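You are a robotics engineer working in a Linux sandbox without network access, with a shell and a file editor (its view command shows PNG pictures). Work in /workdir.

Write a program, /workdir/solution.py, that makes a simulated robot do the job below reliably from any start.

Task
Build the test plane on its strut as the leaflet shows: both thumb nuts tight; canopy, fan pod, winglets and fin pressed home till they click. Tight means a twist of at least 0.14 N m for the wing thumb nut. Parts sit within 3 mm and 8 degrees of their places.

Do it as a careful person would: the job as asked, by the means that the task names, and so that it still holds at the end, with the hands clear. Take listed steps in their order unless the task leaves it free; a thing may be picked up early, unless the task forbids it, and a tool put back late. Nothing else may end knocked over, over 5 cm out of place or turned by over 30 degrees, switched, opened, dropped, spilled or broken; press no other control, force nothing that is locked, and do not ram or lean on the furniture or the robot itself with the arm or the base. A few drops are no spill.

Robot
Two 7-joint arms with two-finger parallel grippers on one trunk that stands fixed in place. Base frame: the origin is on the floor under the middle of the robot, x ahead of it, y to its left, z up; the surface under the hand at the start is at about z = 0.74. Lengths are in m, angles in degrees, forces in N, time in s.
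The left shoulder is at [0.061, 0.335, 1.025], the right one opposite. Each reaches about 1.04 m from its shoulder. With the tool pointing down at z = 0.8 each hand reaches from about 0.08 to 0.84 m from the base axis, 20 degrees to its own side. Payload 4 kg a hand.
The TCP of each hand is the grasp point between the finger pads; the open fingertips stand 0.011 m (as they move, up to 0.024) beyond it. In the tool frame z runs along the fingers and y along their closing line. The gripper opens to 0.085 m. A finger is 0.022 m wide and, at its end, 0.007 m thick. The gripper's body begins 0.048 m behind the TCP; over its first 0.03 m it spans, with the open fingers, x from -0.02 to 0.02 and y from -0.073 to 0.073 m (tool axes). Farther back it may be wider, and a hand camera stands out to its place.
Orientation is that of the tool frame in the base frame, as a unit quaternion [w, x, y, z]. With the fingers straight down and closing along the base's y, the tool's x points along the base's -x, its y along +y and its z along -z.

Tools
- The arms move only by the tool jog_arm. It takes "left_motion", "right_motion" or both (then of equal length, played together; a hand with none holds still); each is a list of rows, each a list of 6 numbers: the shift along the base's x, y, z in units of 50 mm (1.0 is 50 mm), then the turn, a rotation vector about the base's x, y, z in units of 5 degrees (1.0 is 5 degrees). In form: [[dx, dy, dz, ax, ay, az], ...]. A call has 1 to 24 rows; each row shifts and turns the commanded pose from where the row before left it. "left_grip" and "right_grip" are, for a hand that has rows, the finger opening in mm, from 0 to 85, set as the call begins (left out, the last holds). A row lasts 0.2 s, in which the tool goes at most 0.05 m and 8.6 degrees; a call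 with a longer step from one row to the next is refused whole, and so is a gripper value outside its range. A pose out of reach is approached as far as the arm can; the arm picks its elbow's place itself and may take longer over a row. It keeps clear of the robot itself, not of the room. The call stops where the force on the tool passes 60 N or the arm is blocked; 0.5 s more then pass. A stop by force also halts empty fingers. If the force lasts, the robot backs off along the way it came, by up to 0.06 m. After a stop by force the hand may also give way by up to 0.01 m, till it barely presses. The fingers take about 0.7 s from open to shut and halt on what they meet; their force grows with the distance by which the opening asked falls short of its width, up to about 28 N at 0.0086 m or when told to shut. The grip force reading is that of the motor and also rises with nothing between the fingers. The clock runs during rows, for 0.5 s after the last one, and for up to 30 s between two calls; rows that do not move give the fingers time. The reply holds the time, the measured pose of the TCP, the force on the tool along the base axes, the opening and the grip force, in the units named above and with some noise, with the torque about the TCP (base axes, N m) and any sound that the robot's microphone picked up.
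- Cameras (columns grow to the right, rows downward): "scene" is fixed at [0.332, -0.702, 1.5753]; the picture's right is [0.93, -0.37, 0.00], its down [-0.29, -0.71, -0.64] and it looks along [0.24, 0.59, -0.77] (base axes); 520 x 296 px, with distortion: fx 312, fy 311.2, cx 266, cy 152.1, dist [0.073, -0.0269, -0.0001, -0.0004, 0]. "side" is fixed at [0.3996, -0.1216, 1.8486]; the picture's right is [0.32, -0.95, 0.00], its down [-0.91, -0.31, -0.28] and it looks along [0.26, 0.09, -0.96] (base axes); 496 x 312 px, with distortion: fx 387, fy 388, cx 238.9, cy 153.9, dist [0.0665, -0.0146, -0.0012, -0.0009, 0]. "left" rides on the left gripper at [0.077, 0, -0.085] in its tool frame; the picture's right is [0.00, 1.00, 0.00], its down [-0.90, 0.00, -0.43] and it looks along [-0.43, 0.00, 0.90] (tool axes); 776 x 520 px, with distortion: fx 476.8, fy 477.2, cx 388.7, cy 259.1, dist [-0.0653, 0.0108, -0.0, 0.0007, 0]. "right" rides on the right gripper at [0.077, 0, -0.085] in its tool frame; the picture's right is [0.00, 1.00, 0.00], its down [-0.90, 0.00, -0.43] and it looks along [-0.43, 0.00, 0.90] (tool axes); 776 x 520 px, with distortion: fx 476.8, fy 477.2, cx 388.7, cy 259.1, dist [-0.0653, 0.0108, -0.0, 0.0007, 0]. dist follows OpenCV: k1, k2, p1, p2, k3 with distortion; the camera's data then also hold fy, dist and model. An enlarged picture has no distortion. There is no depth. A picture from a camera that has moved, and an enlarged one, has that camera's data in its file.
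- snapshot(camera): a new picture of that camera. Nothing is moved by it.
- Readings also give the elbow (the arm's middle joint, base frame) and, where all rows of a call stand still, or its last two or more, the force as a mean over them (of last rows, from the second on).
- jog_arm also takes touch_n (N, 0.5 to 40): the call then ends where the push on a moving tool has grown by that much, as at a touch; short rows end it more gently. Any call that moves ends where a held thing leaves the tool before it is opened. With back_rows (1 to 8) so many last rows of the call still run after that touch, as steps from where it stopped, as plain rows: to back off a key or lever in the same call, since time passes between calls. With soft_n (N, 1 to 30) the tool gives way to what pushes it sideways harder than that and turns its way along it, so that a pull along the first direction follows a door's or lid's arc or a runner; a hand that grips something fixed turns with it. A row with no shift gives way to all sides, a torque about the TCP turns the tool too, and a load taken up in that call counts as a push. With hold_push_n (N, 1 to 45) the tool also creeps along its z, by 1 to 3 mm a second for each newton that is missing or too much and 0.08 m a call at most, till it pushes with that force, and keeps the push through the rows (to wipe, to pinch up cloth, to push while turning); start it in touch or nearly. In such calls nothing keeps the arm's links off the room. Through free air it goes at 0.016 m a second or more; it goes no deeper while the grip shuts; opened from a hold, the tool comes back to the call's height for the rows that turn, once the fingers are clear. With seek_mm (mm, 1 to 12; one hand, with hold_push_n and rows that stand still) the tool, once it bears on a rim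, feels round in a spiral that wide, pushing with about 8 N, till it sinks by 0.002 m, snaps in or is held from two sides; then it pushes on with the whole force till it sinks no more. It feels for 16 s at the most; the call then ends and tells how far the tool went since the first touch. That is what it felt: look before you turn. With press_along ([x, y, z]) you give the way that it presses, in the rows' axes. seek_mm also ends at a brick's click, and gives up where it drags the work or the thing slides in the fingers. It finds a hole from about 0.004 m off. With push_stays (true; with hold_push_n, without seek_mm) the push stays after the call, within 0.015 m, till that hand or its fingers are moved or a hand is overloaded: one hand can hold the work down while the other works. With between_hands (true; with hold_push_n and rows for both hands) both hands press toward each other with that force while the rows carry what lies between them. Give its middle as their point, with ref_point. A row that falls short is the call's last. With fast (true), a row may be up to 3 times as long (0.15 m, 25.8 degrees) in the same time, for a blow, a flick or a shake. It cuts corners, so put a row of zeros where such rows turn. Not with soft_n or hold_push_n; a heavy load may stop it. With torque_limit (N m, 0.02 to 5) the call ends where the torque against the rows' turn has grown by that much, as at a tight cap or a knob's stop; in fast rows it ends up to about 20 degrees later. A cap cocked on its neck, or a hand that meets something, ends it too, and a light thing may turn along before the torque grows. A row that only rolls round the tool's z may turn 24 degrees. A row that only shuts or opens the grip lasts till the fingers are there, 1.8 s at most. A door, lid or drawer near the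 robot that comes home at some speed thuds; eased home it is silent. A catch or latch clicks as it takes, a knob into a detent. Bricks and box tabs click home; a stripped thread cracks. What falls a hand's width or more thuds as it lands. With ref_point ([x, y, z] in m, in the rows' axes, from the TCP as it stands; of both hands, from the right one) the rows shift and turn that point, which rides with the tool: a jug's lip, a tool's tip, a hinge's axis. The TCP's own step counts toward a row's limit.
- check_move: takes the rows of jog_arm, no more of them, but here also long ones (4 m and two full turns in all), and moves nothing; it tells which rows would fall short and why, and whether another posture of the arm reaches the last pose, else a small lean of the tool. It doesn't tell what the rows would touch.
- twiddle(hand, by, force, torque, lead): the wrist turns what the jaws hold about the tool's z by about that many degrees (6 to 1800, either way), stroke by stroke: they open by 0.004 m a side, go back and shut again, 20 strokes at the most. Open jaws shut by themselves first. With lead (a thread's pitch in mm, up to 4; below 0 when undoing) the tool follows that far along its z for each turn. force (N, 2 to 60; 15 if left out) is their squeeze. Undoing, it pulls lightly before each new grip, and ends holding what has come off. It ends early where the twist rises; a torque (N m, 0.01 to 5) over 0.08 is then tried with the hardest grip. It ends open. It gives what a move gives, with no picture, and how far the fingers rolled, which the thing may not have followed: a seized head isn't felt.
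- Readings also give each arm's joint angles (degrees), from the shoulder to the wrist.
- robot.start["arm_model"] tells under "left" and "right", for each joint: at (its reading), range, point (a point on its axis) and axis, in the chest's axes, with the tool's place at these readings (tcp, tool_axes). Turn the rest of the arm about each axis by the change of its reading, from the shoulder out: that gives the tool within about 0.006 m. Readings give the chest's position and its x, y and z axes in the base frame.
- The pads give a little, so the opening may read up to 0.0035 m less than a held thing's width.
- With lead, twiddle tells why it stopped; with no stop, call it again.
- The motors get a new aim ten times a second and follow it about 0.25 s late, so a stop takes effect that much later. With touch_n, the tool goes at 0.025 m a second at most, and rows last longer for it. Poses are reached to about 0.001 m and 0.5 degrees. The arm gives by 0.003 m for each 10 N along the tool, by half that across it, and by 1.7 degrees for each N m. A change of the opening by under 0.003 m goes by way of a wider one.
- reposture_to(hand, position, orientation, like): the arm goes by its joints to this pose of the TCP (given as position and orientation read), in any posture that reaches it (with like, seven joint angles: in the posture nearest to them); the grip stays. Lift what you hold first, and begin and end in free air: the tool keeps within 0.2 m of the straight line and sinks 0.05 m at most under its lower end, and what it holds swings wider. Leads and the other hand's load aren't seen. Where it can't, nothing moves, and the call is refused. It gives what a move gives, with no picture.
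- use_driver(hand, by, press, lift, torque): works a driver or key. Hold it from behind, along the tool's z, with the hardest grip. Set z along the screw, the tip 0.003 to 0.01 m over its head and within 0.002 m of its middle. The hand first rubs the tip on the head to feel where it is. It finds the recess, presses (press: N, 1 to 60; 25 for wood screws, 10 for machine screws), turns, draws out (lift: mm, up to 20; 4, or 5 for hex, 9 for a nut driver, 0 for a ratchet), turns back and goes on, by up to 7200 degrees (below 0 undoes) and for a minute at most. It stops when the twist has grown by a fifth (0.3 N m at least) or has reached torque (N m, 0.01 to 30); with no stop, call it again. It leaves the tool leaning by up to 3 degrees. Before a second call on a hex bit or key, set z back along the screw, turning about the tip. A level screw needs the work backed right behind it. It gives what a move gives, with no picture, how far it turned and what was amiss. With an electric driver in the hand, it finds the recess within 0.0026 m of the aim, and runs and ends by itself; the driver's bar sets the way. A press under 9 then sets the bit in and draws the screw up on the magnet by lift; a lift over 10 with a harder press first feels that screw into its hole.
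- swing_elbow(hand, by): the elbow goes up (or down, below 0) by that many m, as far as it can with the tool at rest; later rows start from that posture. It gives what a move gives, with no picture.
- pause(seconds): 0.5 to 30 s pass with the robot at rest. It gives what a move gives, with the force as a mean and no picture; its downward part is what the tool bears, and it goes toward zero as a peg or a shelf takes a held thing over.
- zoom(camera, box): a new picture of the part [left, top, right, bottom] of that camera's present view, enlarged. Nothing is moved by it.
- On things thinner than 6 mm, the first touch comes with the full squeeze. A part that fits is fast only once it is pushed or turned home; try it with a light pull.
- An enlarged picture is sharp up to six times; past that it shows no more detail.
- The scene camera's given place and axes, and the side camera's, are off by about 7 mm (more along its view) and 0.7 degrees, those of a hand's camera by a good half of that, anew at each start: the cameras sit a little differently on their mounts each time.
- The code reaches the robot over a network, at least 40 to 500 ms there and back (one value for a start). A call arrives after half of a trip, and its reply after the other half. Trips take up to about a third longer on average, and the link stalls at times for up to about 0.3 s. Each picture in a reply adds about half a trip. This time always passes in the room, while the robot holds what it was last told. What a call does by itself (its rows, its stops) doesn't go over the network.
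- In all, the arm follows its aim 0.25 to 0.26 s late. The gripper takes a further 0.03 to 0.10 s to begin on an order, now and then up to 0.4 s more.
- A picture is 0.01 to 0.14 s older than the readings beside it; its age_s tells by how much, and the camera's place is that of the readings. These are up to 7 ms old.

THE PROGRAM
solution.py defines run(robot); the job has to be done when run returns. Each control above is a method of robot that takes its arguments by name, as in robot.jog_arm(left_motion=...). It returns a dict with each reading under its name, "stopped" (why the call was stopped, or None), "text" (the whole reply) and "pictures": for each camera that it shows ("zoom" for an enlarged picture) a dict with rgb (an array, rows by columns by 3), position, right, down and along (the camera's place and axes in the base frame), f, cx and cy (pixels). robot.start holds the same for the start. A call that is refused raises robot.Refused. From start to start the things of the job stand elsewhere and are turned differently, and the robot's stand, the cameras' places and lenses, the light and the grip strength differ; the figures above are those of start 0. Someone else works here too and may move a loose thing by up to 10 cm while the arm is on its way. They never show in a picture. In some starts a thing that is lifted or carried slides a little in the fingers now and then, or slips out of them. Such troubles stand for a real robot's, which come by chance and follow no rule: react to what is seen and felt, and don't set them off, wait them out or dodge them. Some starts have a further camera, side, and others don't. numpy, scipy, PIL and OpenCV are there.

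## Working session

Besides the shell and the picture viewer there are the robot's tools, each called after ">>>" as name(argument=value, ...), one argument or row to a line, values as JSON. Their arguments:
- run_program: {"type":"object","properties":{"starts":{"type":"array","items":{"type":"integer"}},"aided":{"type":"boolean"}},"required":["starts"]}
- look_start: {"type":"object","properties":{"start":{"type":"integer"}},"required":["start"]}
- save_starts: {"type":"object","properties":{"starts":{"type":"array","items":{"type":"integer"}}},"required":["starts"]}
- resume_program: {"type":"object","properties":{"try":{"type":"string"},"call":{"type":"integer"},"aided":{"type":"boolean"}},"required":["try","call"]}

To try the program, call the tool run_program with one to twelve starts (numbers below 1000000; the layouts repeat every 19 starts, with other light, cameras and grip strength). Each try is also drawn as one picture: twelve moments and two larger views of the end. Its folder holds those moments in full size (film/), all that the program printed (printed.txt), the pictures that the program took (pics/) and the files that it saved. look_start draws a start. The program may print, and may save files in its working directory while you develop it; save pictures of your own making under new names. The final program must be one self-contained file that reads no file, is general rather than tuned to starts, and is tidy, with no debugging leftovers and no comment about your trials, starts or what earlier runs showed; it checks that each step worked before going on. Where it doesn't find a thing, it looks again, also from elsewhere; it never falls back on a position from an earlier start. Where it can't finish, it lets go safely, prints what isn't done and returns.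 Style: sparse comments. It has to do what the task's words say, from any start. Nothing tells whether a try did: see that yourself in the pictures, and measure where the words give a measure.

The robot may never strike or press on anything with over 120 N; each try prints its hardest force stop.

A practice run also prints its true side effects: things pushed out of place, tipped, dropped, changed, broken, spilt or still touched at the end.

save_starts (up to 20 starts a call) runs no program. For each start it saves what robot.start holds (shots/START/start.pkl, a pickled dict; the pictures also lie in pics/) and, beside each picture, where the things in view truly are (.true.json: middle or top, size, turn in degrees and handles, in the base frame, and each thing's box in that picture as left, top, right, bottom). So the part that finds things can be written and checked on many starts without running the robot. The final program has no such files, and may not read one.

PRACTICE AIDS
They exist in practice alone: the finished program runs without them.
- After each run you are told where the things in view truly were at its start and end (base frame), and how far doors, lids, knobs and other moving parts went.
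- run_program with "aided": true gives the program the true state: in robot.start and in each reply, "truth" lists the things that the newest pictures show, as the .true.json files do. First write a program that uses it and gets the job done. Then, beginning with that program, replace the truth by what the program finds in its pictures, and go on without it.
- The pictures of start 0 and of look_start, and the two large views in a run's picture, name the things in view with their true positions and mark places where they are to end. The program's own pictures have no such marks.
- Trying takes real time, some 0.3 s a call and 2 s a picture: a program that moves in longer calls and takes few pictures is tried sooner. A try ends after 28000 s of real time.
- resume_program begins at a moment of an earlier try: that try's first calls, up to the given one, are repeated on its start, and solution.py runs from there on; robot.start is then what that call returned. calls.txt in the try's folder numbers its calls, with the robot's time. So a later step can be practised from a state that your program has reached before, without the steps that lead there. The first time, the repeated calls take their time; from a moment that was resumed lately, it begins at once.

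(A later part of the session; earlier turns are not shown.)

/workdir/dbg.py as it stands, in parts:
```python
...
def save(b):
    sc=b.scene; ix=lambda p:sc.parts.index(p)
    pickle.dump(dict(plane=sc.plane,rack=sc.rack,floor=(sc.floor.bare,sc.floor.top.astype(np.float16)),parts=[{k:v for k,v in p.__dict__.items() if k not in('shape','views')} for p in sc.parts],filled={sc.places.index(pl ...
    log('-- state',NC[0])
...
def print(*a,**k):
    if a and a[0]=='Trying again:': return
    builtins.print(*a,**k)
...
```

```bash
cd /workdir && python3 - <<'E'
from PIL import Image
import glob
fs=sorted(glob.glob('runs/053_start167/pics/*.png'))[-12:]
W=Image.new('RGB',(1600,1050))
from PIL import ImageDraw
for i,f in enumerate(fs):
    im=Image.open(f).convert('RGB'); im.thumbnail((400,350))
    ImageDraw.Draw(im).text((3,3),f.split('/')[-1],fill=(255,255,0))
    W.paste(im,((i%4)*400,(i//4)*350))
W.save('/tmp/m.png')
E
sed -n 1,130p src/e_scene.py; sed -n 90,100p src/b_shapes.py
```

```text
# ------------------------------------------------------------------- scene

ON_TABLE = np.array([5e-3, 5e-3, 2e-4, 1e-5, 1e-5, 0.15])
IN_RACK = np.array([1e-3, 1e-3, 2e-4, 0.01, 0.01, 0.01])
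ANY_WAY = np.array([5e-3, 5e-3, 8e-3, 0.2, 0.2, 0.1])
FALLEN = np.repeat([5e-3, 0.2], 3)
PROPPED = {"wing", "tailplane"}
ROUND, PLATES = {"thumb nut", "aerial"}, {"winglet", "fin"}
TWO_ENDED = {"servo", "canopy", "wing", "tailplane", "fan pod"}
RACK_SLOTS = [(kind, pose([0, y * MM, z * MM]))
              for kind, y, z in (("fin", 0, 4.8), ("winglet", -44.5, 11), ("winglet", -88, 11), ("aerial", -130, 8))]
RACK_DEPTH, KIT_RADIUS = 14 * MM, 0.62


class Part:
    """`T` is None while it is lost or in a hand; `views` show it where it is; `depth` is how far it is in a slot."""

    def __init__(self, kind):
        self.kind, self.shape = kind, SHAPES[kind]
        self.mounted = self.fell = self.missed = self.balked = False
        self.hold, self.doubts = None, 0
        self.lose(None)

    @property
    def centre(self):
        return apply(self.T, self.shape.middle)

    @property
    def on_edge(self):
        return self.kind in PROPPED and abs(self.T[2, 2]) < 0.7

    @property
    def stances(self):
        if self.kind in ROUND:
            return {round(up[2], 1): np.r_[norm(up[:2]), 0, up[2]] for up in self.shape.stances}.values()
        return self.shape.stances

    def lose(self, near):
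        self.T, self.views, self.last_seen, self.depth = None, [], near, 0.0
        self.studied = self.sought = False


@functools.cache
def twins(kind):
    """The turns about its length after which a part has the same outline."""
    step = {"nose weight": 90, "battery": 180, "receiver": 180, "tailplane": 180}.get(kind, 360)
    return [turned(pose(), turn(EX, a), SHAPES[kind].middle) for a in range(0, 360, step)]


def turning(kind, A, B):
    """By how much the part's outline differs in attitude between two poses."""
    return angle(A[:3, 2], B[:3, 2]) if kind in ROUND else min(apart(A, B @ twin)[1] for twin in twins(kind))


def shown_share(view, shape, T, others):
    points = apply(T, shape.skin[::len(shape.skin) // 40 + 1])
    return 1 - view.hidden(points, others).mean()


def best_views(views, shape, T, others, most=4):
    merits = [shown_share(v, shape, T, others) ** 2 * np.sqrt(v.f[0] / norm(T[:3, 3] - v.T[:3, 3])) for v in views]
    return [views[i] for i in np.argsort(merits)[::-1][:most] if merits[i] > 2]


def sweep(view, free, shape, colours, point):
    """The upright pose that agrees best with a patch of colour, after its score."""
    guesses = [onto_blob(view, free, shape, shape.resting(EZ, yaw, point), colours, point)
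               for yaw in np.arange(0, 360, 6 if shape.radius > 0.1 else 15)]
    return max(((likeness([(view, free)], shape, T)[0], T) for T in guesses), key=lambda guess: guess[0])


def attitudes(step):
    """Turns that cover all ways of lying."""
    tilts = np.arange(0, 181, 30)
    return [turn(EZ, yaw) @ turn(EX, tilt) @ turn(EZ, spin) for tilt in tilts for yaw in range(0, 360, step)
            for spin in np.linspace(0, 360, [1, 8, 12, 12, 12, 8, 1][tilt // 30], endpoint=False)]


def pod_rolled(T, views, others):
    """The fan pod rolled about its tube to where its foot accounts for the most edges."""
    shape = SHAPES["fan pod"]
    starts = [T @ turned(pose(), turn(EX, a), 31 * MM * EZ) for a in range(10, 360, 10)]
    starts = [T] + [start for start in starts if apply(start, shape.corners)[:, 2].min() > TABLE_Z - 3 * MM]
    fits = [fit_edges(views, shape, start, np.repeat([1e-3, 0.1], 3), [2, 1.5, 1, 0.7], others) for start in starts]
    best = max(fits, key=lambda fit: fit.count * (fit.score - 0.55))
    return T if best is fits[0] else best.T


def weight_rolled(T, views, others):
    """The nose weight turned so that its bevelled foot is where its upper face has the widest bright rim."""
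    shape, axes = SHAPES["nose weight"], np.r_[np.eye(3), -np.eye(3)]
    up = max(axes, key=lambda axis: axis @ T[2, :3])
    errors = np.array([-0.8 * up[2], 0, 0, 0])
    along, across = np.arange(-5, 3, 0.1)[:, None, None] * MM, np.linspace(-4, 4, 30)[:, None] * MM
    for view, way in itertools.product(views, axes[axes @ up == 0]):
        edge = shape.middle + (up + way) * (shape.corners.max(0) - shape.middle)
        points, eye = apply(T, edge + along * way + across * cross(up, way)), apply(inv(T), view.T[:3, 3]) - edge
        if view.hidden(points[50], others).any() or angle(eye, up) > 60:
            continue
        tones = cv2.remap(view.tones(0.7), view.project(points).astype(np.float32), None, cv2.INTER_LINEAR).mean(1)
        dull = np.argmax(tones[:, 1] < (tones[:10, 1].mean() + tones[:, 1].min()) / 2)
        rim = (dull - np.argmax(norm(tones[8:] - 2 * tones[4:-4] + tones[:-8]) > 0.07) - 8) / 10
        for i, top in enumerate(twin[:3, 2].round() for twin in twins("nose weight")):
            slant, at_end = (eye @ way) / (eye @ up), abs(top @ way)
            bevel = max(0.4 + 1.7 * slant + 0.8 * at_end, 0) * (top @ (up + way) < 0)
            errors[i] += min((rim - 0.6 - 0.3 * slant - 0.4 * at_end - bevel) ** 2, 3)
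    return T @ twins("nose weight")[errors.argmin()]


def find_fuselage(views):
    sights = [(view, view.uncovered([])) for view in views]
    level = TABLE_Z + DECK_HEIGHT
    trays = [point for sight in sights for area, point in blobs(*sight, ["wood"], level, False) if 2e-3 < area < 5e-3]
    guesses = [pose(point, turn(EZ, yaw)) @ pose(-TRAY_X * MM * EX) for point in trays for yaw in range(0, 360, 6)]
    scores = [likeness(sights, FUSELAGE, T, False)[0] for T in guesses]
    return guesses[np.argmax(scores)] if max(scores, default=0) > 0.55 else None


def calibrate(views, T):
    """Fits the fuselage and the mount of the camera that took the views."""
    mount, best = views[0].mount, None
    for shift in [0 * EX] + [s * 6 * MM * axis for axis in (EX, EY, EZ) for s in (1, -1)]:
        mount[:] = pose(shift)
        fit = fit_edges(views, FUSELAGE, T, [5e-3, 5e-3, 3e-4, 1e-5, 1e-5, 0.02],
                        [16, 13, 10, 8, 6, 5, 4, 3, 2, 1.5, 1, 1], mount_slack=np.repeat([4e-3, 8e-3], 3))
        if best is None or fit.score > best[0].score:
            best = fit, mount.copy()
        if fit.score > 0.53:
                       [(ring(0, 0, 11.6, 2.9, 12), EZ)]),
    "winglet": Shape([blade([(-16, 6.3), (16, 6.3), (-7.8, 38.1), (-21.1, 38.1)], 2, "red"),
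                      box(8, 2, (0, 6.3), "red")], gap=1),
    "fan pod": Shape([tube(-20, 14, 31, 15, "dark"), tube(14, 21.1, 31, 15.4, "orange"),
                      box(13.7, 4.5, (10.4, 17), "dark"), box(9, 2.4, (0, 10.4), "dark")]),
    "aerial": Shape([rod(0, 0, [(9.6, 4.9), (24.5, 4.9), (29.3, 3.3)], "dark"),
                     rod(0, 0, [(29.3, 3.3), (54, 2.9), (56, 1.8)], "dark"),
                     rod(0, 0, [(0, 2.4), (9.6, 2.4)], "yellow")], gap=1),
    "fin": Shape([blade([(-20, 12.4), (20, 12.4), (-6, 68.5), (-24, 68.5)], 2, "navy"),
                  box(9, 2, (0, 12.4), "navy")], gap=1),
}
```

View /tmp/m.png

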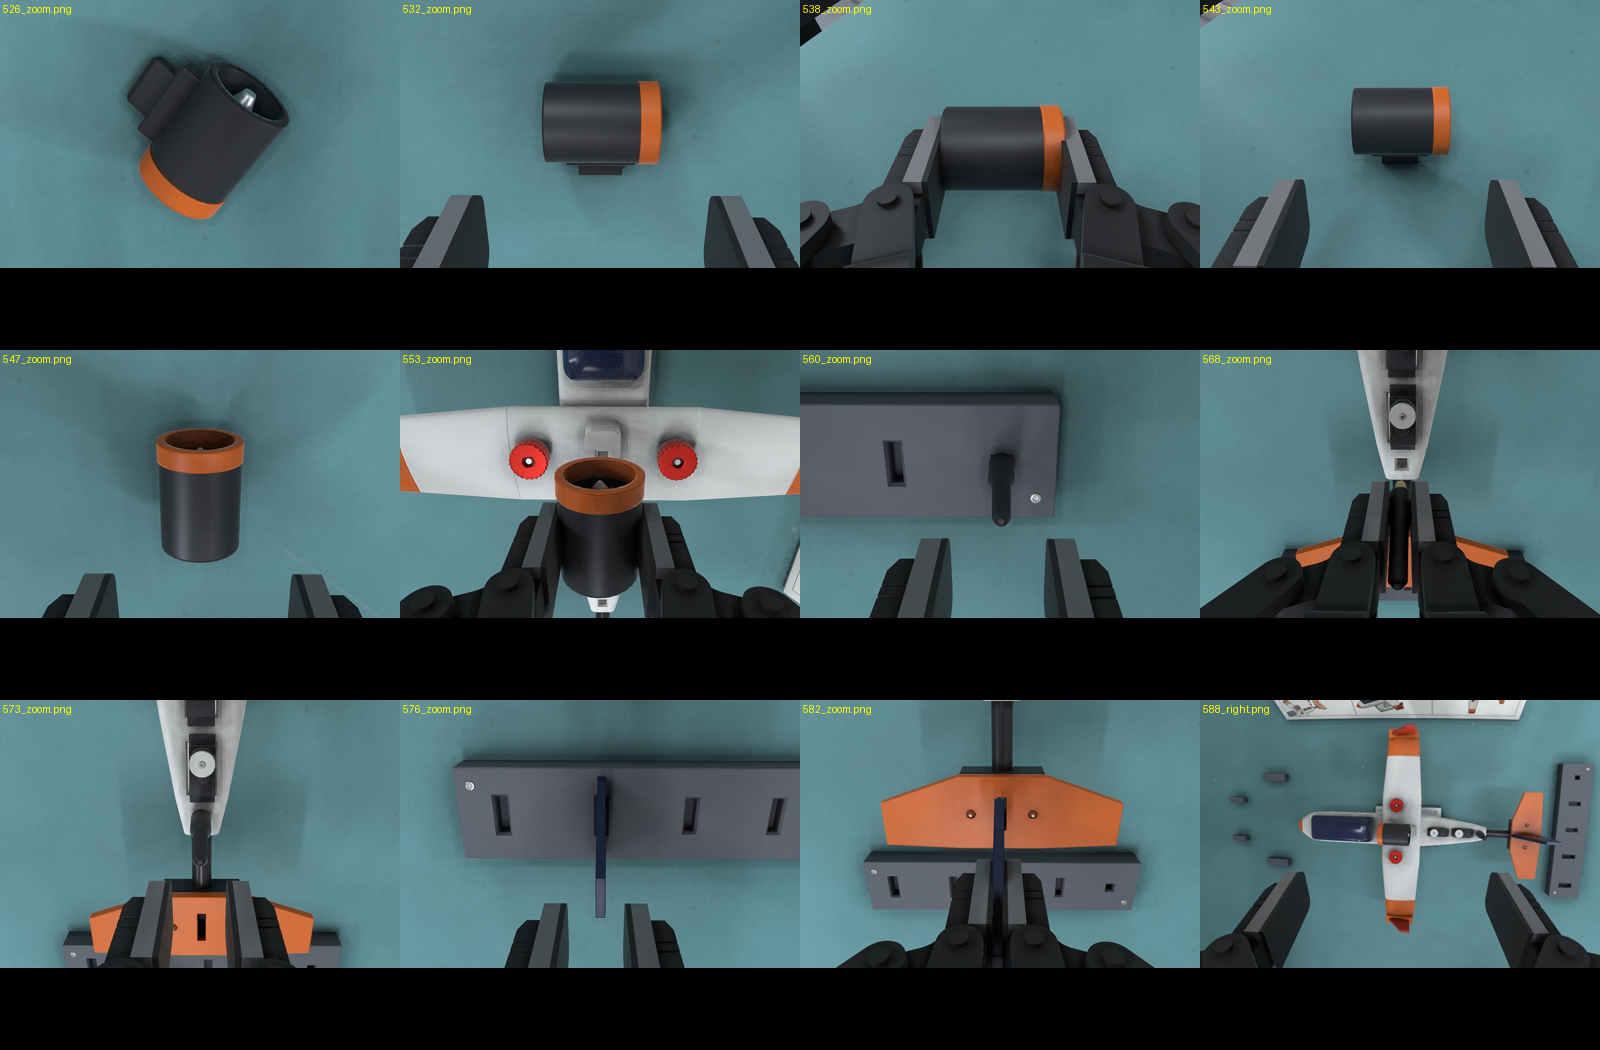

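```bash
cd /workdir && python3 - <<'E'
from PIL import Image, ImageEnhance
a=Image.open('runs/053_start167/pics/560_zoom.png').convert('RGB');b=Image.open('runs/053_start167/pics/573_zoom.png').convert('RGB');c=Image.open('runs/053_start167/pics/568_zoom.png').convert('RGB')
print(a.size)
W=Image.new('RGB',(1500,800))
for i,im in enumerate((a,c,b)):
    w,h=im.size
    W.paste(ImageEnhance.Brightness(im.crop((w//2-80,h//2-110,w//2+80,h//2+146)).resize((500,800),Image.LANCZOS)).enhance(1.8),(500*i,0))
W.save('/tmp/m.png')
E
for s in 160 161 162 163 164 165 166 167 168 169; do echo $s; cat runs/053_start$s/printed.txt; done
```

```text
(776, 519)
160
Trying again: a part slipped out of the fingers
Trying again: a part slipped out of the fingers
The test plane is built.
161
The test plane is built.
162
The test plane is built.
163
The test plane is built.
164
Trying again: the fingers missed the thumb nut
The test plane is built.
165
The test plane is built.
166
Trying again: the fingers missed the tailplane
The test plane is built.
167
Trying again: the fingers missed the battery
Trying again: a part slipped out of the fingers
The test plane is built.
168
Trying again: the fingers missed the battery
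Trying again: a part slipped out of the fingers
The test plane is built.
169
Trying again: the fan pod has moved
The test plane is built.
```

View /tmp/m.png

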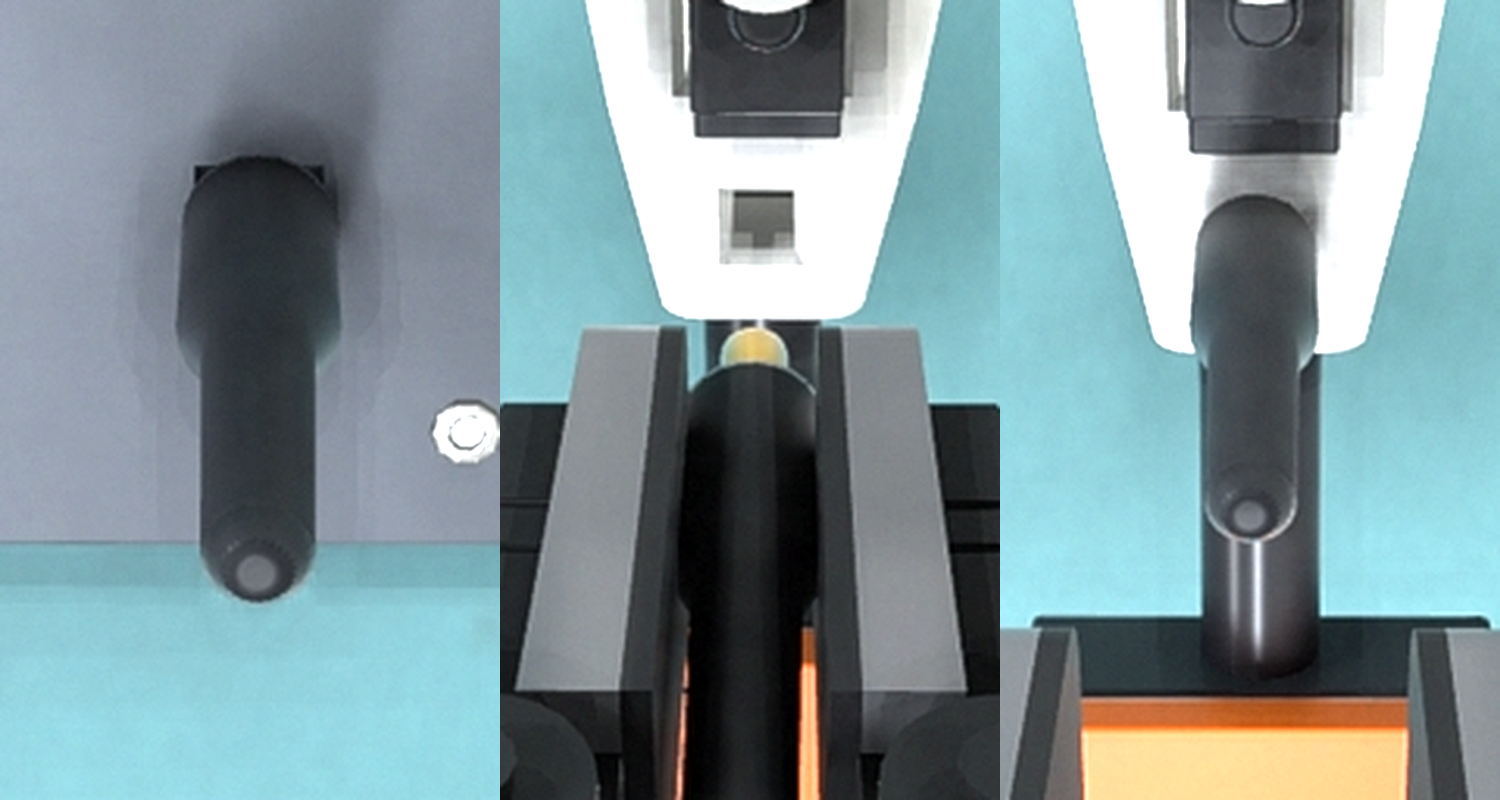

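```bash
cd /workdir && cat lg.sh; ls runs/052_start159 | head -20; tail -5 runs/052_start159/log.txt | cut -c1-300; python3 - <<'E'
from PIL import Image, ImageDraw
import glob
W=Image.new('RGB',(1800,1600))
for i,s in enumerate(range(160,170)):
    f=sorted(glob.glob(f'runs/053_start{s}/pics/*.png'))[-1]
    im=Image.open(f).convert('RGB'); im.thumbnail((600,400))
    ImageDraw.Draw(im).text((3,3),str(s),fill=(255,255,0))
    W.paste(im,((i%3)*600,(i//3)*400))
W.save('/tmp/m.png')
E
```

```text
#!/bin/bash
date; for d in runs/$1_*; do echo $d; grep -n 'leant\|!! T\|!! N\|!! C\|!! R\|!! t\|PRESS\|FOUND\|DRAG\|TOP' $d/log.txt | cut -c1-165; grep -n '!! step' $d/log.txt | grep -v 'slipped\|missed\|has moved\|otherwise\|not home\|not go into'; done
calls.txt
film
film.png
fits.pk
log.txt
pics
printed.txt
solution.py
state041.pk
state057.pk
state073.pk
state087.pk
state102.pk
state119.pk
state134.pk
state154.pk
state179.pk
state195.pk
state219.pk
state238.pk
   alike 0.46 423
   alike 0.65 762
   alike 0.93 1621
   alike 0.82 231
   alike 0.46 1077
```

View /tmp/m.png

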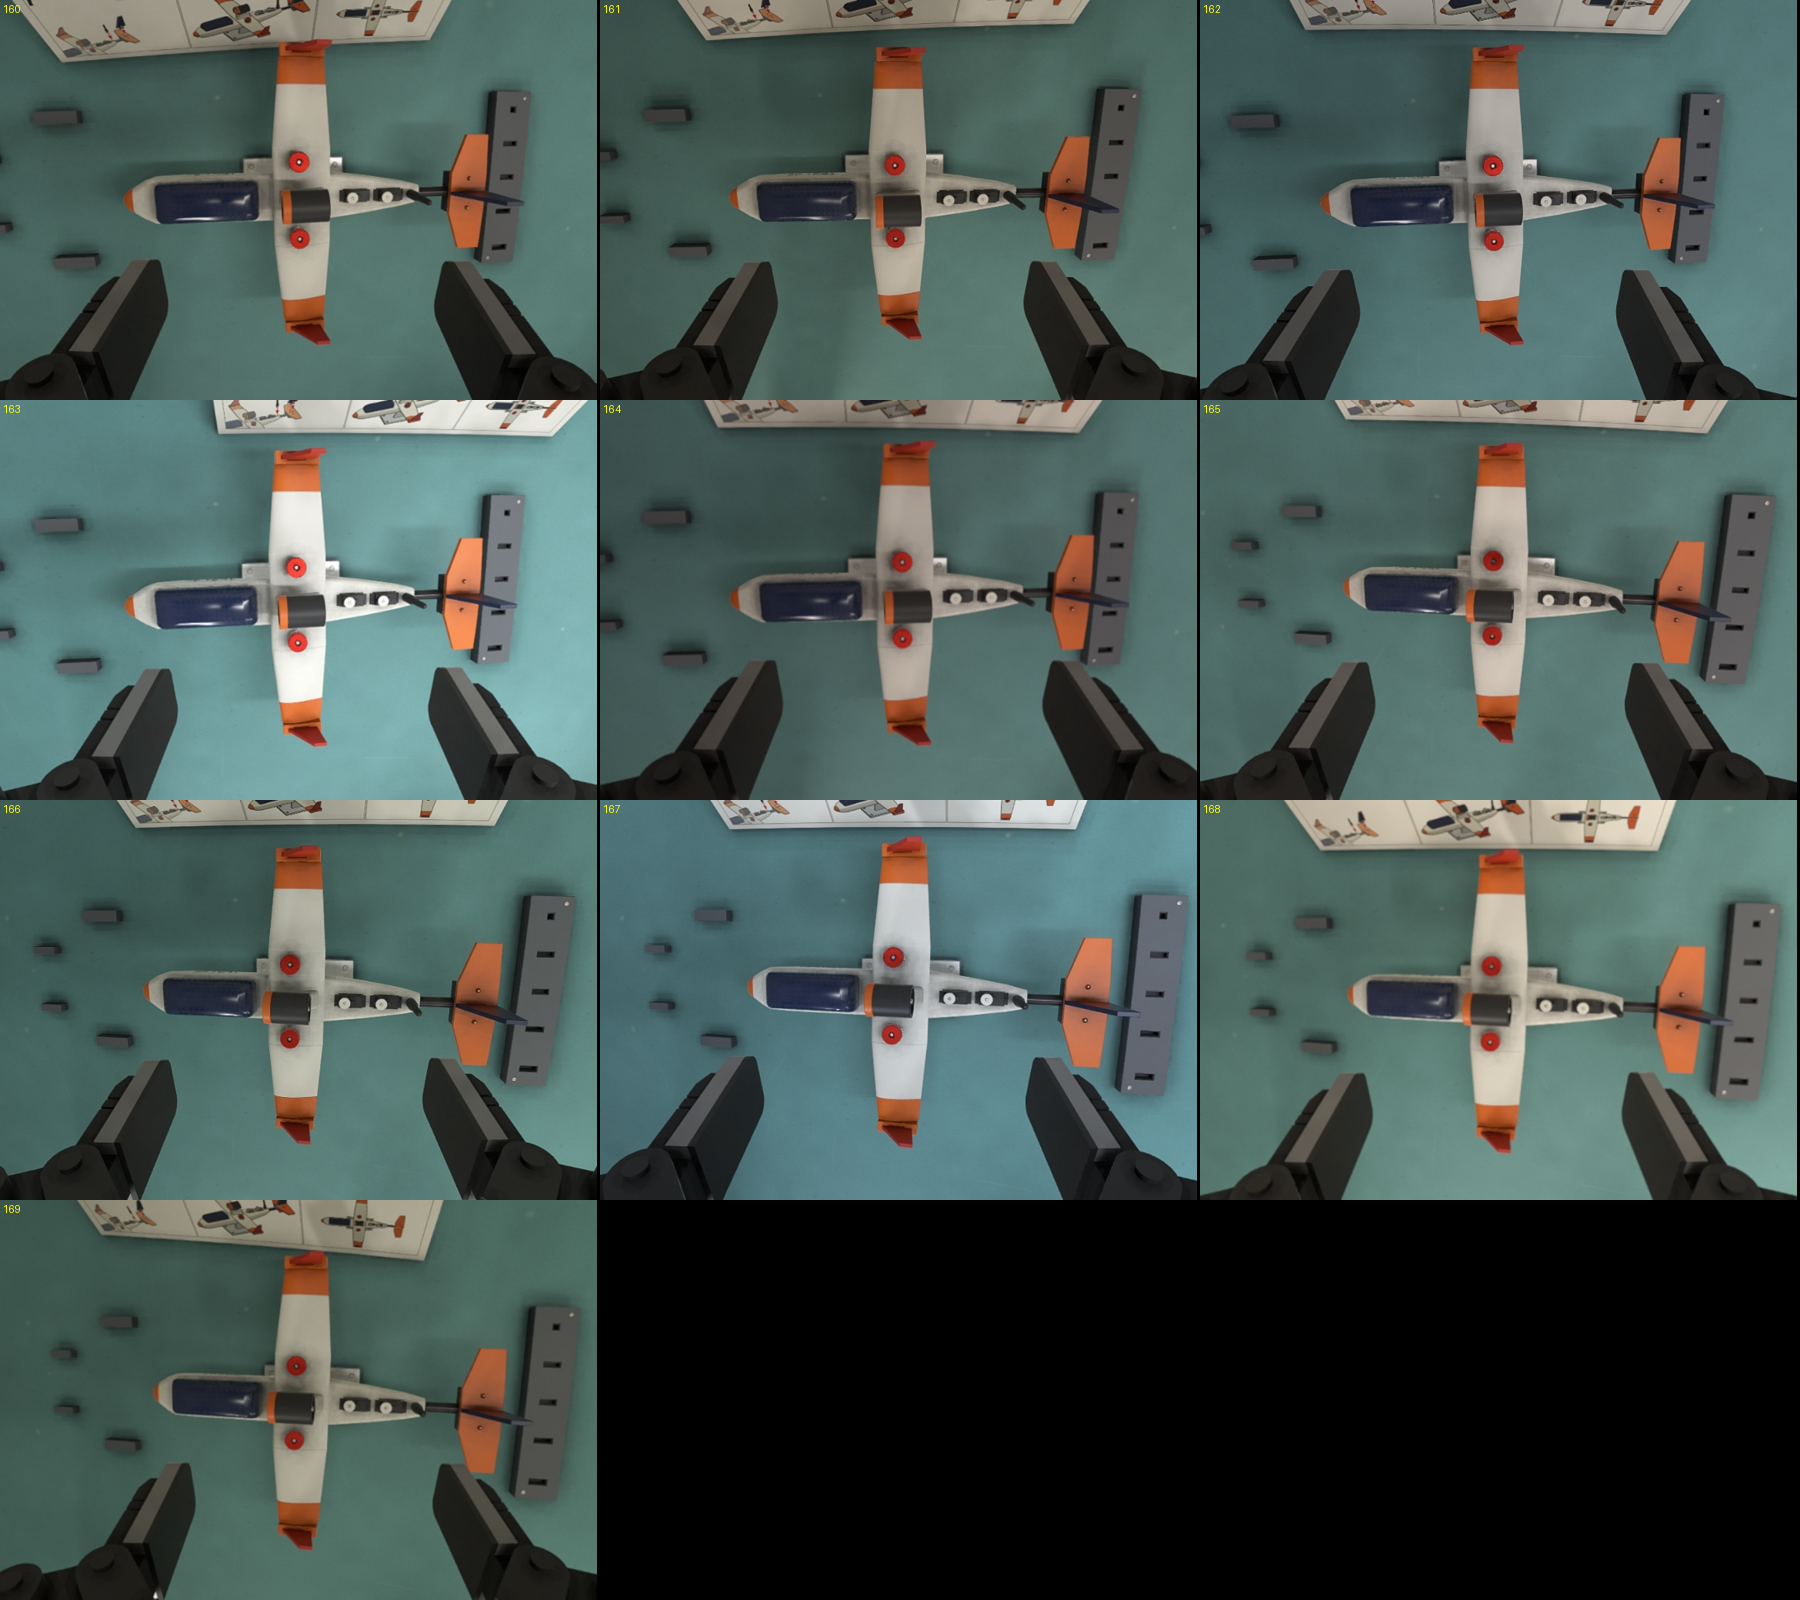

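>>> run_program(
  starts=[170,171,172,173,174,175,176,177,178,179],
  aided=false,
)

```text
start 170: the program ran to its end; ended at 916 s after 451 calls; force stops 0; side effects: none; picture: runs/054_start170/film.png
truly, at the start (base frame, m): nose weight middle [0.754, -0.451, 0.751], turned 10.0 degrees; flight battery middle [0.717, -0.118, 0.755], turned 86.0 degrees; receiver middle [0.549, -0.014, 0.755], turned -127.0 degrees; tail servo middle [0.551, -0.325, 0.755], turned -54.0 degrees; tail servo middle [0.395, -0.128, 0.755], turned 149.0 degrees; main wing middle [0.625, 0.305, 0.766], turned -90.0 degrees; tailplane middle [0.621, 0.402, 0.756], turned -85.0 degrees; aerial middle [0.715, -0.235, 0.776], turned -90.0 degrees; canopy middle [0.529, -0.113, 0.752], turned 2.0 degrees; fan pod middle [0.711, -0.189, 0.763], turned -77.0 degrees; tail fin middle [0.585, -0.237, 0.779], turned -90.0 degrees; wing thumb nut middle [0.696, 0.078, 0.746], turned 134.0 degrees; wing thumb nut middle [0.733, -0.362, 0.746], turned 33.0 degrees; winglet middle [0.63, -0.239, 0.77], turned -90.0 degrees; winglet middle [0.673, -0.239, 0.77], turned -90.0 degrees; sensor board middle [0.55, -0.665, 0.761], turned -90.0 degrees
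truly, at the end (base frame, m): nose weight middle [0.625, 0.167, 0.824], turned 90.0 degrees; flight battery middle [0.625, 0.132, 0.821], turned 90.0 degrees; receiver middle [0.625, 0.099, 0.821], turned -90.0 degrees; tail servo middle [0.625, -0.016, 0.82], turned -90.0 degrees; tail servo middle [0.625, -0.052, 0.82], turned -90.0 degrees; main wing middle [0.625, 0.041, 0.831], turned -90.0 degrees; tailplane middle [0.625, -0.14, 0.822], turned -90.0 degrees; aerial middle [0.625, -0.077, 0.838], turned -90.0 degrees; canopy middle [0.625, 0.133, 0.832], turned -90.0 degrees; fan pod middle [0.625, 0.043, 0.857], turned -90.0 degrees; tail fin middle [0.625, -0.142, 0.847], turned -90.0 degrees; wing thumb nut middle [0.663, 0.044, 0.835], turned 160.0 degrees; wing thumb nut middle [0.587, 0.044, 0.835], turned 94.0 degrees; winglet middle [0.766, 0.037, 0.843], turned -90.0 degrees; winglet middle [0.484, 0.037, 0.843], turned -90.0 degrees; leaflet middle [0.89, -0.01, 0.873], turned -83.0 degrees
Trying again: a part slipped out of the fingers
The test plane is built.

start 171: the program ran to its end; ended at 1359 s after 633 calls; force stops 0; side effects: none; picture: runs/054_start171/film.png
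truly, at the start (base frame, m): nose weight middle [0.581, -0.482, 0.751], turned 27.0 degrees; flight battery middle [0.765, -0.431, 0.755], turned -153.0 degrees; receiver middle [0.858, -0.317, 0.755], turned -164.0 degrees; tail servo middle [0.728, -0.216, 0.755], turned 81.0 degrees; tail servo middle [0.529, -0.204, 0.755], turned -107.0 degrees; main wing middle [0.518, 0.138, 0.752], turned -100.0 degrees; tailplane middle [0.559, 0.302, 0.742], turned -66.0 degrees; aerial middle [0.765, -0.285, 0.776], turned -90.0 degrees; canopy middle [0.795, 0.069, 0.752], turned -122.0 degrees; fan pod middle [0.726, -0.134, 0.763], turned 46.0 degrees; tail fin middle [0.635, -0.287, 0.779], turned -90.0 degrees; wing thumb nut middle [0.589, 0.039, 0.746], turned 69.0 degrees; wing thumb nut middle [0.566, -0.365, 0.746], turned -115.0 degrees; winglet middle [0.68, -0.288, 0.77], turned -90.0 degrees; winglet middle [0.723, -0.288, 0.77], turned -90.0 degrees
truly, at the end (base frame, m): nose weight middle [0.675, 0.117, 0.824], turned -91.0 degrees; flight battery middle [0.675, 0.082, 0.821], turned -90.0 degrees; receiver middle [0.675, 0.049, 0.821], turned -91.0 degrees; tail servo middle [0.675, -0.102, 0.82], turned -90.0 degrees; tail servo middle [0.675, -0.065, 0.82], turned -90.0 degrees; main wing middle [0.675, -0.01, 0.831], turned -90.0 degrees; tailplane middle [0.675, -0.19, 0.822], turned -90.0 degrees; aerial middle [0.675, -0.126, 0.838], turned -90.0 degrees; canopy middle [0.675, 0.083, 0.832], turned -90.0 degrees; fan pod middle [0.675, -0.008, 0.857], turned -90.0 degrees; tail fin middle [0.675, -0.192, 0.847], turned -90.0 degrees; wing thumb nut middle [0.713, -0.006, 0.835], turned 116.0 degrees; wing thumb nut middle [0.637, -0.006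, 0.835], turned -39.0 degrees; winglet middle [0.816, -0.014, 0.843], turned -90.0 degrees; winglet middle [0.534, -0.014, 0.843], turned -90.0 degrees; leaflet middle [0.963, -0.044, 0.873], turned -89.0 degrees
Trying again: a part slipped out of the fingers
Trying again: the fingers missed the fan pod
Trying again: the right hand does not get there
Trying again: the right hand does not get there
Trying again: the right hand does not get there
Trying again: the right hand does not get there
The test plane is built.

start 172: the program ran to its end; ended at 1063 s after 482 calls; force stops 0; side effects: none; picture: runs/054_start172/film.png
truly, at the start (base frame, m): nose weight middle [0.53, -0.336, 0.751], turned 60.0 degrees; flight battery middle [0.462, -0.227, 0.755], turned -44.0 degrees; receiver middle [0.716, -0.1, 0.755], turned -128.0 degrees; tail servo middle [0.603, -0.43, 0.755], turned -155.0 degrees; tail servo middle [0.554, -0.138, 0.755], turned -46.0 degrees; main wing middle [0.719, 0.249, 0.766], turned -84.0 degrees; tailplane middle [0.67, 0.387, 0.742], turned -82.0 degrees; aerial middle [0.765, -0.285, 0.776], turned -90.0 degrees; canopy middle [0.543, 0.079, 0.752], turned 126.0 degrees; fan pod middle [0.586, -0.055, 0.763], turned 32.0 degrees; tail fin middle [0.635, -0.287, 0.779], turned -90.0 degrees; wing thumb nut middle [0.76, -0.163, 0.746], turned 28.0 degrees; wing thumb nut middle [0.778, -0.031, 0.746], turned 43.0 degrees; winglet middle [0.68, -0.288, 0.77], turned -90.0 degrees; winglet middle [0.723, -0.288, 0.77], turned -90.0 degrees
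truly, at the end (base frame, m): nose weight middle [0.675, 0.116, 0.824], turned 90.0 degrees; flight battery middle [0.675, 0.083, 0.821], turned -90.0 degrees; receiver middle [0.675, 0.049, 0.821], turned 90.0 degrees; tail servo middle [0.675, -0.065, 0.82], turned -90.0 degrees; tail servo middle [0.675, -0.101, 0.82], turned -90.0 degrees; main wing middle [0.675, -0.009, 0.831], turned -90.0 degrees; tailplane middle [0.675, -0.19, 0.822], turned -90.0 degrees; aerial middle [0.675, -0.126, 0.838], turned -90.0 degrees; canopy middle [0.675, 0.083, 0.832], turned -90.0 degrees; fan pod middle [0.675, -0.007, 0.857], turned -90.0 degrees; tail fin middle [0.675, -0.192, 0.847], turned -90.0 degrees; wing thumb nut middle [0.713, -0.006, 0.835], turned -16.0 degrees; wing thumb nut middle [0.637, -0.006, 0.835], turned 100.0 degrees; winglet middle [0.816, -0.013, 0.843], turned -90.0 degrees; winglet middle [0.534, -0.013, 0.843], turned -90.0 degrees; leaflet middle [0.953, -0.057, 0.873], turned -95.0 degrees
The test plane is built.

start 173: the program ran to its end; ended at 992 s after 456 calls; force stops 0; side effects: none; picture: runs/054_start173/film.png
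truly, at the start (base frame, m): nose weight middle [0.757, 0.115, 0.751], turned -5.0 degrees; flight battery middle [0.601, 0.069, 0.755], turned -9.0 degrees; receiver middle [0.727, 0.057, 0.755], turned 129.0 degrees; tail servo middle [0.356, 0.082, 0.755], turned -99.0 degrees; tail servo middle [0.498, 0.296, 0.755], turned -128.0 degrees; main wing middle [0.471, 0.498, 0.752], turned 127.0 degrees; tailplane middle [0.667, 0.771, 0.753], turned -64.0 degrees; aerial middle [0.715, 0.165, 0.776], turned -90.0 degrees; canopy middle [0.7, 0.555, 0.752], turned -87.0 degrees; fan pod middle [0.512, -0.006, 0.763], turned -36.0 degrees; tail fin middle [0.585, 0.163, 0.779], turned -90.0 degrees; wing thumb nut middle [0.727, 0.275, 0.746], turned 143.0 degrees; winglet middle [0.63, 0.161, 0.77], turned -90.0 degrees; winglet middle [0.673, 0.161, 0.77], turned -90.0 degrees; scanner base middle [0.6, -0.48, 0.767], turned -90.0 degrees; sensor board middle [0.55, -0.265, 0.761], turned -90.0 degrees
truly, at the end (base frame, m): nose weight middle [0.625, 0.566, 0.824], turned -90.0 degrees; flight battery middle [0.625, 0.532, 0.821], turned -90.0 degrees; receiver middle [0.625, 0.498, 0.821], turned 90.0 degrees; tail servo middle [0.625, 0.348, 0.82], turned -90.0 degrees; tail servo middle [0.625, 0.384, 0.82], turned -90.0 degrees; main wing middle [0.625, 0.441, 0.831], turned -90.0 degrees; tailplane middle [0.625, 0.26, 0.822], turned -89.0 degrees; aerial middle [0.625, 0.323, 0.838], turned -89.0 degrees; canopy middle [0.625, 0.533, 0.832], turned -90.0 degrees; fan pod middle [0.625, 0.443, 0.857], turned -90.0 degrees; tail fin middle [0.625, 0.258, 0.847], turned -89.0 degrees; wing thumb nut middle [0.663, 0.444, 0.835], turned -174.0 degrees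; wing thumb nut middle [0.587, 0.444, 0.835], turned -129.0 degrees; winglet middle [0.484, 0.437, 0.843], turned -90.0 degrees; winglet middle [0.766, 0.438, 0.843], turned -90.0 degrees; leaflet middle [0.904, 0.43, 0.873], turned -90.0 degrees
The test plane is built.

start 174: the program ran to its end; ended at 1101 s after 452 calls; force stops 0; side effects: none; picture: runs/054_start174/film.png
truly, at the start (base frame, m): nose weight middle [0.555, -0.209, 0.751], turned -5.0 degrees; flight battery middle [0.524, -0.057, 0.755], turned -173.0 degrees; receiver middle [0.458, -0.477, 0.755], turned 34.0 degrees; tail servo middle [0.556, -0.111, 0.755], turned -76.0 degrees; tail servo middle [0.516, -0.212, 0.755], turned -111.0 degrees; main wing middle [0.625, 0.255, 0.766], turned -90.0 degrees; tailplane middle [0.533, 0.373, 0.742], turned -60.0 degrees; aerial middle [0.715, -0.285, 0.776], turned -90.0 degrees; canopy middle [0.461, 0.089, 0.752], turned 19.0 degrees; fan pod middle [0.713, -0.498, 0.763], turned -30.0 degrees; tail fin middle [0.585, -0.287, 0.779], turned -90.0 degrees; wing thumb nut middle [0.516, 0.024, 0.746], turned 139.0 degrees; wing thumb nut middle [0.628, -0.381, 0.746], turned 120.0 degrees; winglet middle [0.63, -0.288, 0.77], turned -90.0 degrees; winglet middle [0.673, -0.288, 0.77], turned -90.0 degrees
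truly, at the end (base frame, m): nose weight middle [0.625, 0.117, 0.824], turned 90.0 degrees; flight battery middle [0.625, 0.083, 0.821], turned -90.0 degrees; tail servo middle [0.625, -0.101, 0.82], turned -90.0 degrees; tail servo middle [0.625, -0.065, 0.82], turned -90.0 degrees; main wing middle [0.625, -0.009, 0.831], turned -90.0 degrees; tailplane middle [0.625, -0.19, 0.822], turned -89.0 degrees; aerial middle [0.625, -0.126, 0.838], turned -104.0 degrees; canopy middle [0.625, 0.083, 0.832], turned -90.0 degrees; fan pod middle [0.625, -0.007, 0.857], turned -90.0 degrees; tail fin middle [0.625, -0.192, 0.847], turned -89.0 degrees; wing thumb nut middle [0.587, -0.006, 0.835], turned -153.0 degrees; wing thumb nut middle [0.663, -0.006, 0.835], turned 167.0 degrees; winglet middle [0.484, -0.013, 0.843], turned -90.0 degrees; winglet middle [0.766, -0.013, 0.843], turned -90.0 degrees; leaflet middle [0.859, -0.107, 0.873], turned -84.0 degrees
Trying again: a part slipped out of the fingers
Trying again: a part slipped out of the fingers
The test plane is built.

start 175: the program ran to its end; ended at 1159 s after 514 calls; force stops 0; side effects: none; picture: runs/054_start175/film.png
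truly, at the start (base frame, m): nose weight middle [0.446, -0.179, 0.751], turned 57.0 degrees; flight battery middle [0.49, -0.522, 0.755], turned 28.0 degrees; receiver middle [0.7, -0.283, 0.755], turned -97.0 degrees; tail servo middle [0.817, -0.436, 0.755], turned 69.0 degrees; tail servo middle [0.483, -0.239, 0.755], turned 88.0 degrees; main wing middle [0.625, 0.155, 0.766], turned -90.0 degrees; tailplane middle [0.674, 0.285, 0.742], turned -89.0 degrees; aerial middle [0.715, -0.385, 0.776], turned -90.0 degrees; canopy middle [0.44, 0.038, 0.752], turned -39.0 degrees; fan pod middle [0.523, -0.055, 0.763], turned -112.0 degrees; tail fin middle [0.585, -0.387, 0.779], turned -90.0 degrees; wing thumb nut middle [0.537, -0.124, 0.746], turned -143.0 degrees; wing thumb nut middle [0.714, -0.005, 0.746], turned 172.0 degrees; winglet middle [0.63, -0.388, 0.77], turned -90.0 degrees; winglet middle [0.673, -0.388, 0.77], turned -90.0 degrees
truly, at the end (base frame, m): nose weight middle [0.625, 0.017, 0.824], turned 90.0 degrees; flight battery middle [0.625, -0.017, 0.821], turned 90.0 degrees; receiver middle [0.625, -0.051, 0.821], turned 90.0 degrees; tail servo middle [0.625, -0.201, 0.82], turned -90.0 degrees; tail servo middle [0.625, -0.166, 0.82], turned -90.0 degrees; main wing middle [0.626, -0.11, 0.831], turned -90.0 degrees; tailplane middle [0.625, -0.29, 0.822], turned -90.0 degrees; aerial middle [0.625, -0.227, 0.838], turned -90.0 degrees; canopy middle [0.625, -0.017, 0.832], turned -90.0 degrees; fan pod middle [0.626, -0.108, 0.857], turned -90.0 degrees; tail fin middle [0.625, -0.292, 0.847], turned -90.0 degrees; wing thumb nut middle [0.587, -0.106, 0.835], turned -75.0 degrees; wing thumb nut middle [0.663, -0.106, 0.835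], turned 69.0 degrees; winglet middle [0.485, -0.114, 0.843], turned -90.0 degrees; winglet middle [0.767, -0.113, 0.843], turned -90.0 degrees; leaflet middle [0.879, -0.14, 0.873], turned -91.0 degrees
Trying again: the fingers missed the nose weight
Trying again: a part slipped out of the fingers
The test plane is built.

start 176: the program ran to its end; ended at 1094 s after 521 calls; force stops 0; side effects: none; picture: runs/054_start176/film.png
truly, at the start (base frame, m): nose weight middle [0.707, -0.116, 0.751], turned 133.0 degrees; flight battery middle [0.748, -0.025, 0.755], turned -73.0 degrees; receiver middle [0.645, -0.126, 0.755], turned -30.0 degrees; tail servo middle [0.556, -0.325, 0.755], turned 93.0 degrees; tail servo middle [0.653, -0.315, 0.755], turned 83.0 degrees; main wing middle [0.542, 0.312, 0.761], turned 98.0 degrees; tailplane middle [0.562, 0.442, 0.742], turned -75.0 degrees; aerial middle [0.765, -0.185, 0.776], turned -90.0 degrees; canopy middle [0.576, -0.008, 0.752], turned 57.0 degrees; fan pod middle [0.498, -0.269, 0.763], turned -74.0 degrees; tail fin middle [0.635, -0.187, 0.779], turned -90.0 degrees; wing thumb nut middle [0.404, -0.169, 0.746], turned -173.0 degrees; winglet middle [0.68, -0.188, 0.77], turned -90.0 degrees; winglet middle [0.723, -0.188, 0.77], turned -90.0 degrees
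truly, at the end (base frame, m): flight battery middle [0.675, 0.183, 0.821], turned 90.0 degrees; receiver middle [0.675, 0.149, 0.821], turned -90.0 degrees; tail servo middle [0.675, -0.001, 0.82], turned -89.0 degrees; tail servo middle [0.675, 0.034, 0.82], turned -90.0 degrees; main wing middle [0.675, 0.091, 0.831], turned -90.0 degrees; tailplane middle [0.675, -0.09, 0.822], turned -91.0 degrees; aerial middle [0.675, -0.026, 0.838], turned -103.0 degrees; canopy middle [0.675, 0.183, 0.832], turned -90.0 degrees; fan pod middle [0.675, 0.093, 0.857], turned -90.0 degrees; tail fin middle [0.675, -0.092, 0.847], turned -91.0 degrees; wing thumb nut middle [0.637, 0.094, 0.835], turned -104.0 degrees; wing thumb nut middle [0.713, 0.094, 0.835], turned 35.0 degrees; winglet middle [0.816, 0.088, 0.843], turned -89.0 degrees; winglet middle [0.534, 0.087, 0.843], turned -90.0 degrees; leaflet middle [0.935, 0.212, 0.873], turned -96.0 degrees
Trying again: a part slipped out of the fingers
Trying again: the left hand does not get there
The test plane is built.

start 177: the program ran to its end; ended at 884 s after 420 calls; force stops 0; side effects: none; picture: runs/054_start177/film.png
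truly, at the start (base frame, m): nose weight middle [0.401, -0.315, 0.751], turned 10.0 degrees; flight battery middle [0.525, -0.148, 0.755], turned 48.0 degrees; receiver middle [0.675, -0.427, 0.755], turned 171.0 degrees; tail servo middle [0.512, -0.316, 0.755], turned 91.0 degrees; tail servo middle [0.709, -0.56, 0.755], turned -45.0 degrees; main wing middle [0.508, 0.074, 0.752], turned -164.0 degrees; tailplane middle [0.632, 0.334, 0.742], turned -103.0 degrees; aerial middle [0.765, -0.335, 0.776], turned -90.0 degrees; canopy middle [0.559, -0.233, 0.752], turned -176.0 degrees; fan pod middle [0.52, -0.397, 0.763], turned -130.0 degrees; tail fin middle [0.635, -0.337, 0.779], turned -90.0 degrees; wing thumb nut middle [0.596, -0.122, 0.746], turned -11.0 degrees; wing thumb nut middle [0.778, -0.253, 0.746], turned 36.0 degrees; winglet middle [0.68, -0.339, 0.77], turned -90.0 degrees; winglet middle [0.723, -0.339, 0.77], turned -90.0 degrees
truly, at the end (base frame, m): nose weight middle [0.675, 0.067, 0.824], turned 90.0 degrees; flight battery middle [0.675, 0.033, 0.821], turned 90.0 degrees; receiver middle [0.675, -0.001, 0.821], turned 90.0 degrees; tail servo middle [0.675, -0.116, 0.82], turned -90.0 degrees; tail servo middle [0.675, -0.152, 0.82], turned -90.0 degrees; main wing middle [0.674, -0.061, 0.831], turned -90.0 degrees; tailplane middle [0.675, -0.24, 0.822], turned -90.0 degrees; aerial middle [0.675, -0.177, 0.838], turned -90.0 degrees; canopy middle [0.675, 0.033, 0.832], turned -90.0 degrees; fan pod middle [0.674, -0.059, 0.857], turned -90.0 degrees; tail fin middle [0.675, -0.242, 0.847], turned -90.0 degrees; wing thumb nut middle [0.713, -0.056, 0.835], turned -112.0 degrees; wing thumb nut middle [0.637, -0.056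, 0.835], turned -165.0 degrees; winglet middle [0.815, -0.064, 0.843], turned -90.0 degrees; winglet middle [0.533, -0.064, 0.843], turned -90.0 degrees; leaflet middle [0.882, 0.035, 0.873], turned -92.0 degrees
The test plane is built.

start 178: the program ran to its end; ended at 1107 s after 541 calls; force stops 0; side effects: none; picture: runs/054_start178/film.png
truly, at the start (base frame, m): nose weight middle [0.724, -0.563, 0.751], turned 15.0 degrees; flight battery middle [0.599, -0.507, 0.755], turned 41.0 degrees; receiver middle [0.527, -0.279, 0.755], turned 83.0 degrees; tail servo middle [0.713, -0.211, 0.755], turned -1.0 degrees; tail servo middle [0.706, -0.304, 0.755], turned 84.0 degrees; main wing middle [0.675, 0.155, 0.766], turned -90.0 degrees; tailplane middle [0.649, 0.258, 0.756], turned -93.0 degrees; aerial middle [0.765, -0.385, 0.776], turned -90.0 degrees; canopy middle [0.415, -0.043, 0.752], turned 137.0 degrees; fan pod middle [0.513, -0.53, 0.763], turned -102.0 degrees; tail fin middle [0.635, -0.387, 0.779], turned -90.0 degrees; wing thumb nut middle [0.561, -0.091, 0.746], turned -27.0 degrees; wing thumb nut middle [0.77, -0.17, 0.746], turned 55.0 degrees; winglet middle [0.68, -0.389, 0.77], turned -90.0 degrees; winglet middle [0.723, -0.389, 0.77], turned -90.0 degrees
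truly, at the end (base frame, m): nose weight middle [0.675, 0.017, 0.824], turned 90.0 degrees; flight battery middle [0.675, -0.017, 0.821], turned 90.0 degrees; receiver middle [0.675, -0.051, 0.821], turned 90.0 degrees; tail servo middle [0.675, -0.166, 0.82], turned -90.0 degrees; tail servo middle [0.675, -0.202, 0.82], turned -90.0 degrees; main wing middle [0.675, -0.109, 0.831], turned -90.0 degrees; tailplane middle [0.675, -0.29, 0.822], turned -90.0 degrees; aerial middle [0.675, -0.227, 0.838], turned -90.0 degrees; canopy middle [0.675, -0.017, 0.832], turned -90.0 degrees; fan pod middle [0.675, -0.107, 0.857], turned -90.0 degrees; tail fin middle [0.675, -0.292, 0.847], turned -90.0 degrees; wing thumb nut middle [0.637, -0.106, 0.835], turned 20.0 degrees; wing thumb nut middle [0.713, -0.106, 0.835], turned -42.0 degrees; winglet middle [0.534, -0.113, 0.843], turned -90.0 degrees; winglet middle [0.816, -0.113, 0.843], turned -90.0 degrees; leaflet middle [0.966, -0.119, 0.873], turned -91.0 degrees
Trying again: the servo is not home
Trying again: a part slipped out of the fingers
The test plane is built.

start 179: the program ran to its end; ended at 1313 s after 555 calls; force stops 0; side effects: none; picture: runs/054_start179/film.png
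truly, at the start (base frame, m): nose weight middle [0.861, -0.191, 0.751], turned 38.0 degrees; flight battery middle [0.444, -0.424, 0.755], turned 86.0 degrees; receiver middle [0.546, -0.383, 0.755], turned 44.0 degrees; tail servo middle [0.453, -0.109, 0.755], turned -81.0 degrees; tail servo middle [0.646, -0.42, 0.755], turned 66.0 degrees; main wing middle [0.718, 0.181, 0.76], turned 1.0 degrees; tailplane middle [0.573, 0.364, 0.75], turned -98.0 degrees; aerial middle [0.715, -0.235, 0.776], turned -90.0 degrees; canopy middle [0.451, 0.16, 0.752], turned 180.0 degrees; fan pod middle [0.398, -0.126, 0.763], turned -107.0 degrees; tail fin middle [0.585, -0.237, 0.779], turned -90.0 degrees; wing thumb nut middle [0.505, -0.122, 0.746], turned 107.0 degrees; wing thumb nut middle [0.485, 0.096, 0.746], turned 96.0 degrees; winglet middle [0.63, -0.238, 0.77], turned -90.0 degrees; winglet middle [0.673, -0.238, 0.77], turned -90.0 degrees; leaflet middle [0.879, 0.091, 0.873], turned -86.0 degrees
truly, at the end (base frame, m): nose weight middle [0.625, 0.167, 0.824], turned 90.0 degrees; flight battery middle [0.625, 0.133, 0.821], turned 90.0 degrees; receiver middle [0.625, 0.098, 0.821], turned 90.0 degrees; tail servo middle [0.625, -0.016, 0.82], turned -90.0 degrees; tail servo middle [0.625, -0.051, 0.82], turned -90.0 degrees; main wing middle [0.625, 0.04, 0.831], turned -90.0 degrees; tailplane middle [0.625, -0.14, 0.822], turned -90.0 degrees; aerial middle [0.625, -0.077, 0.838], turned -90.0 degrees; canopy middle [0.625, 0.133, 0.832], turned -90.0 degrees; fan pod middle [0.625, 0.042, 0.857], turned -89.0 degrees; tail fin middle [0.625, -0.142, 0.847], turned -90.0 degrees; wing thumb nut middle [0.663, 0.044, 0.835], turned 152.0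 degrees; wing thumb nut middle [0.587, 0.044, 0.835], turned 161.0 degrees; winglet middle [0.766, 0.037, 0.843], turned -90.0 degrees; winglet middle [0.484, 0.036, 0.843], turned -90.0 degrees; leaflet middle [0.879, 0.091, 0.873], turned -86.0 degrees
Trying again: a part slipped out of the fingers
Trying again: the fan pod does not go into its place
Trying again: the fan pod has moved
Trying again: the right hand does not get there
Trying again: the right hand does not get there
Trying again: the fan pod has moved
The test plane is built.
```

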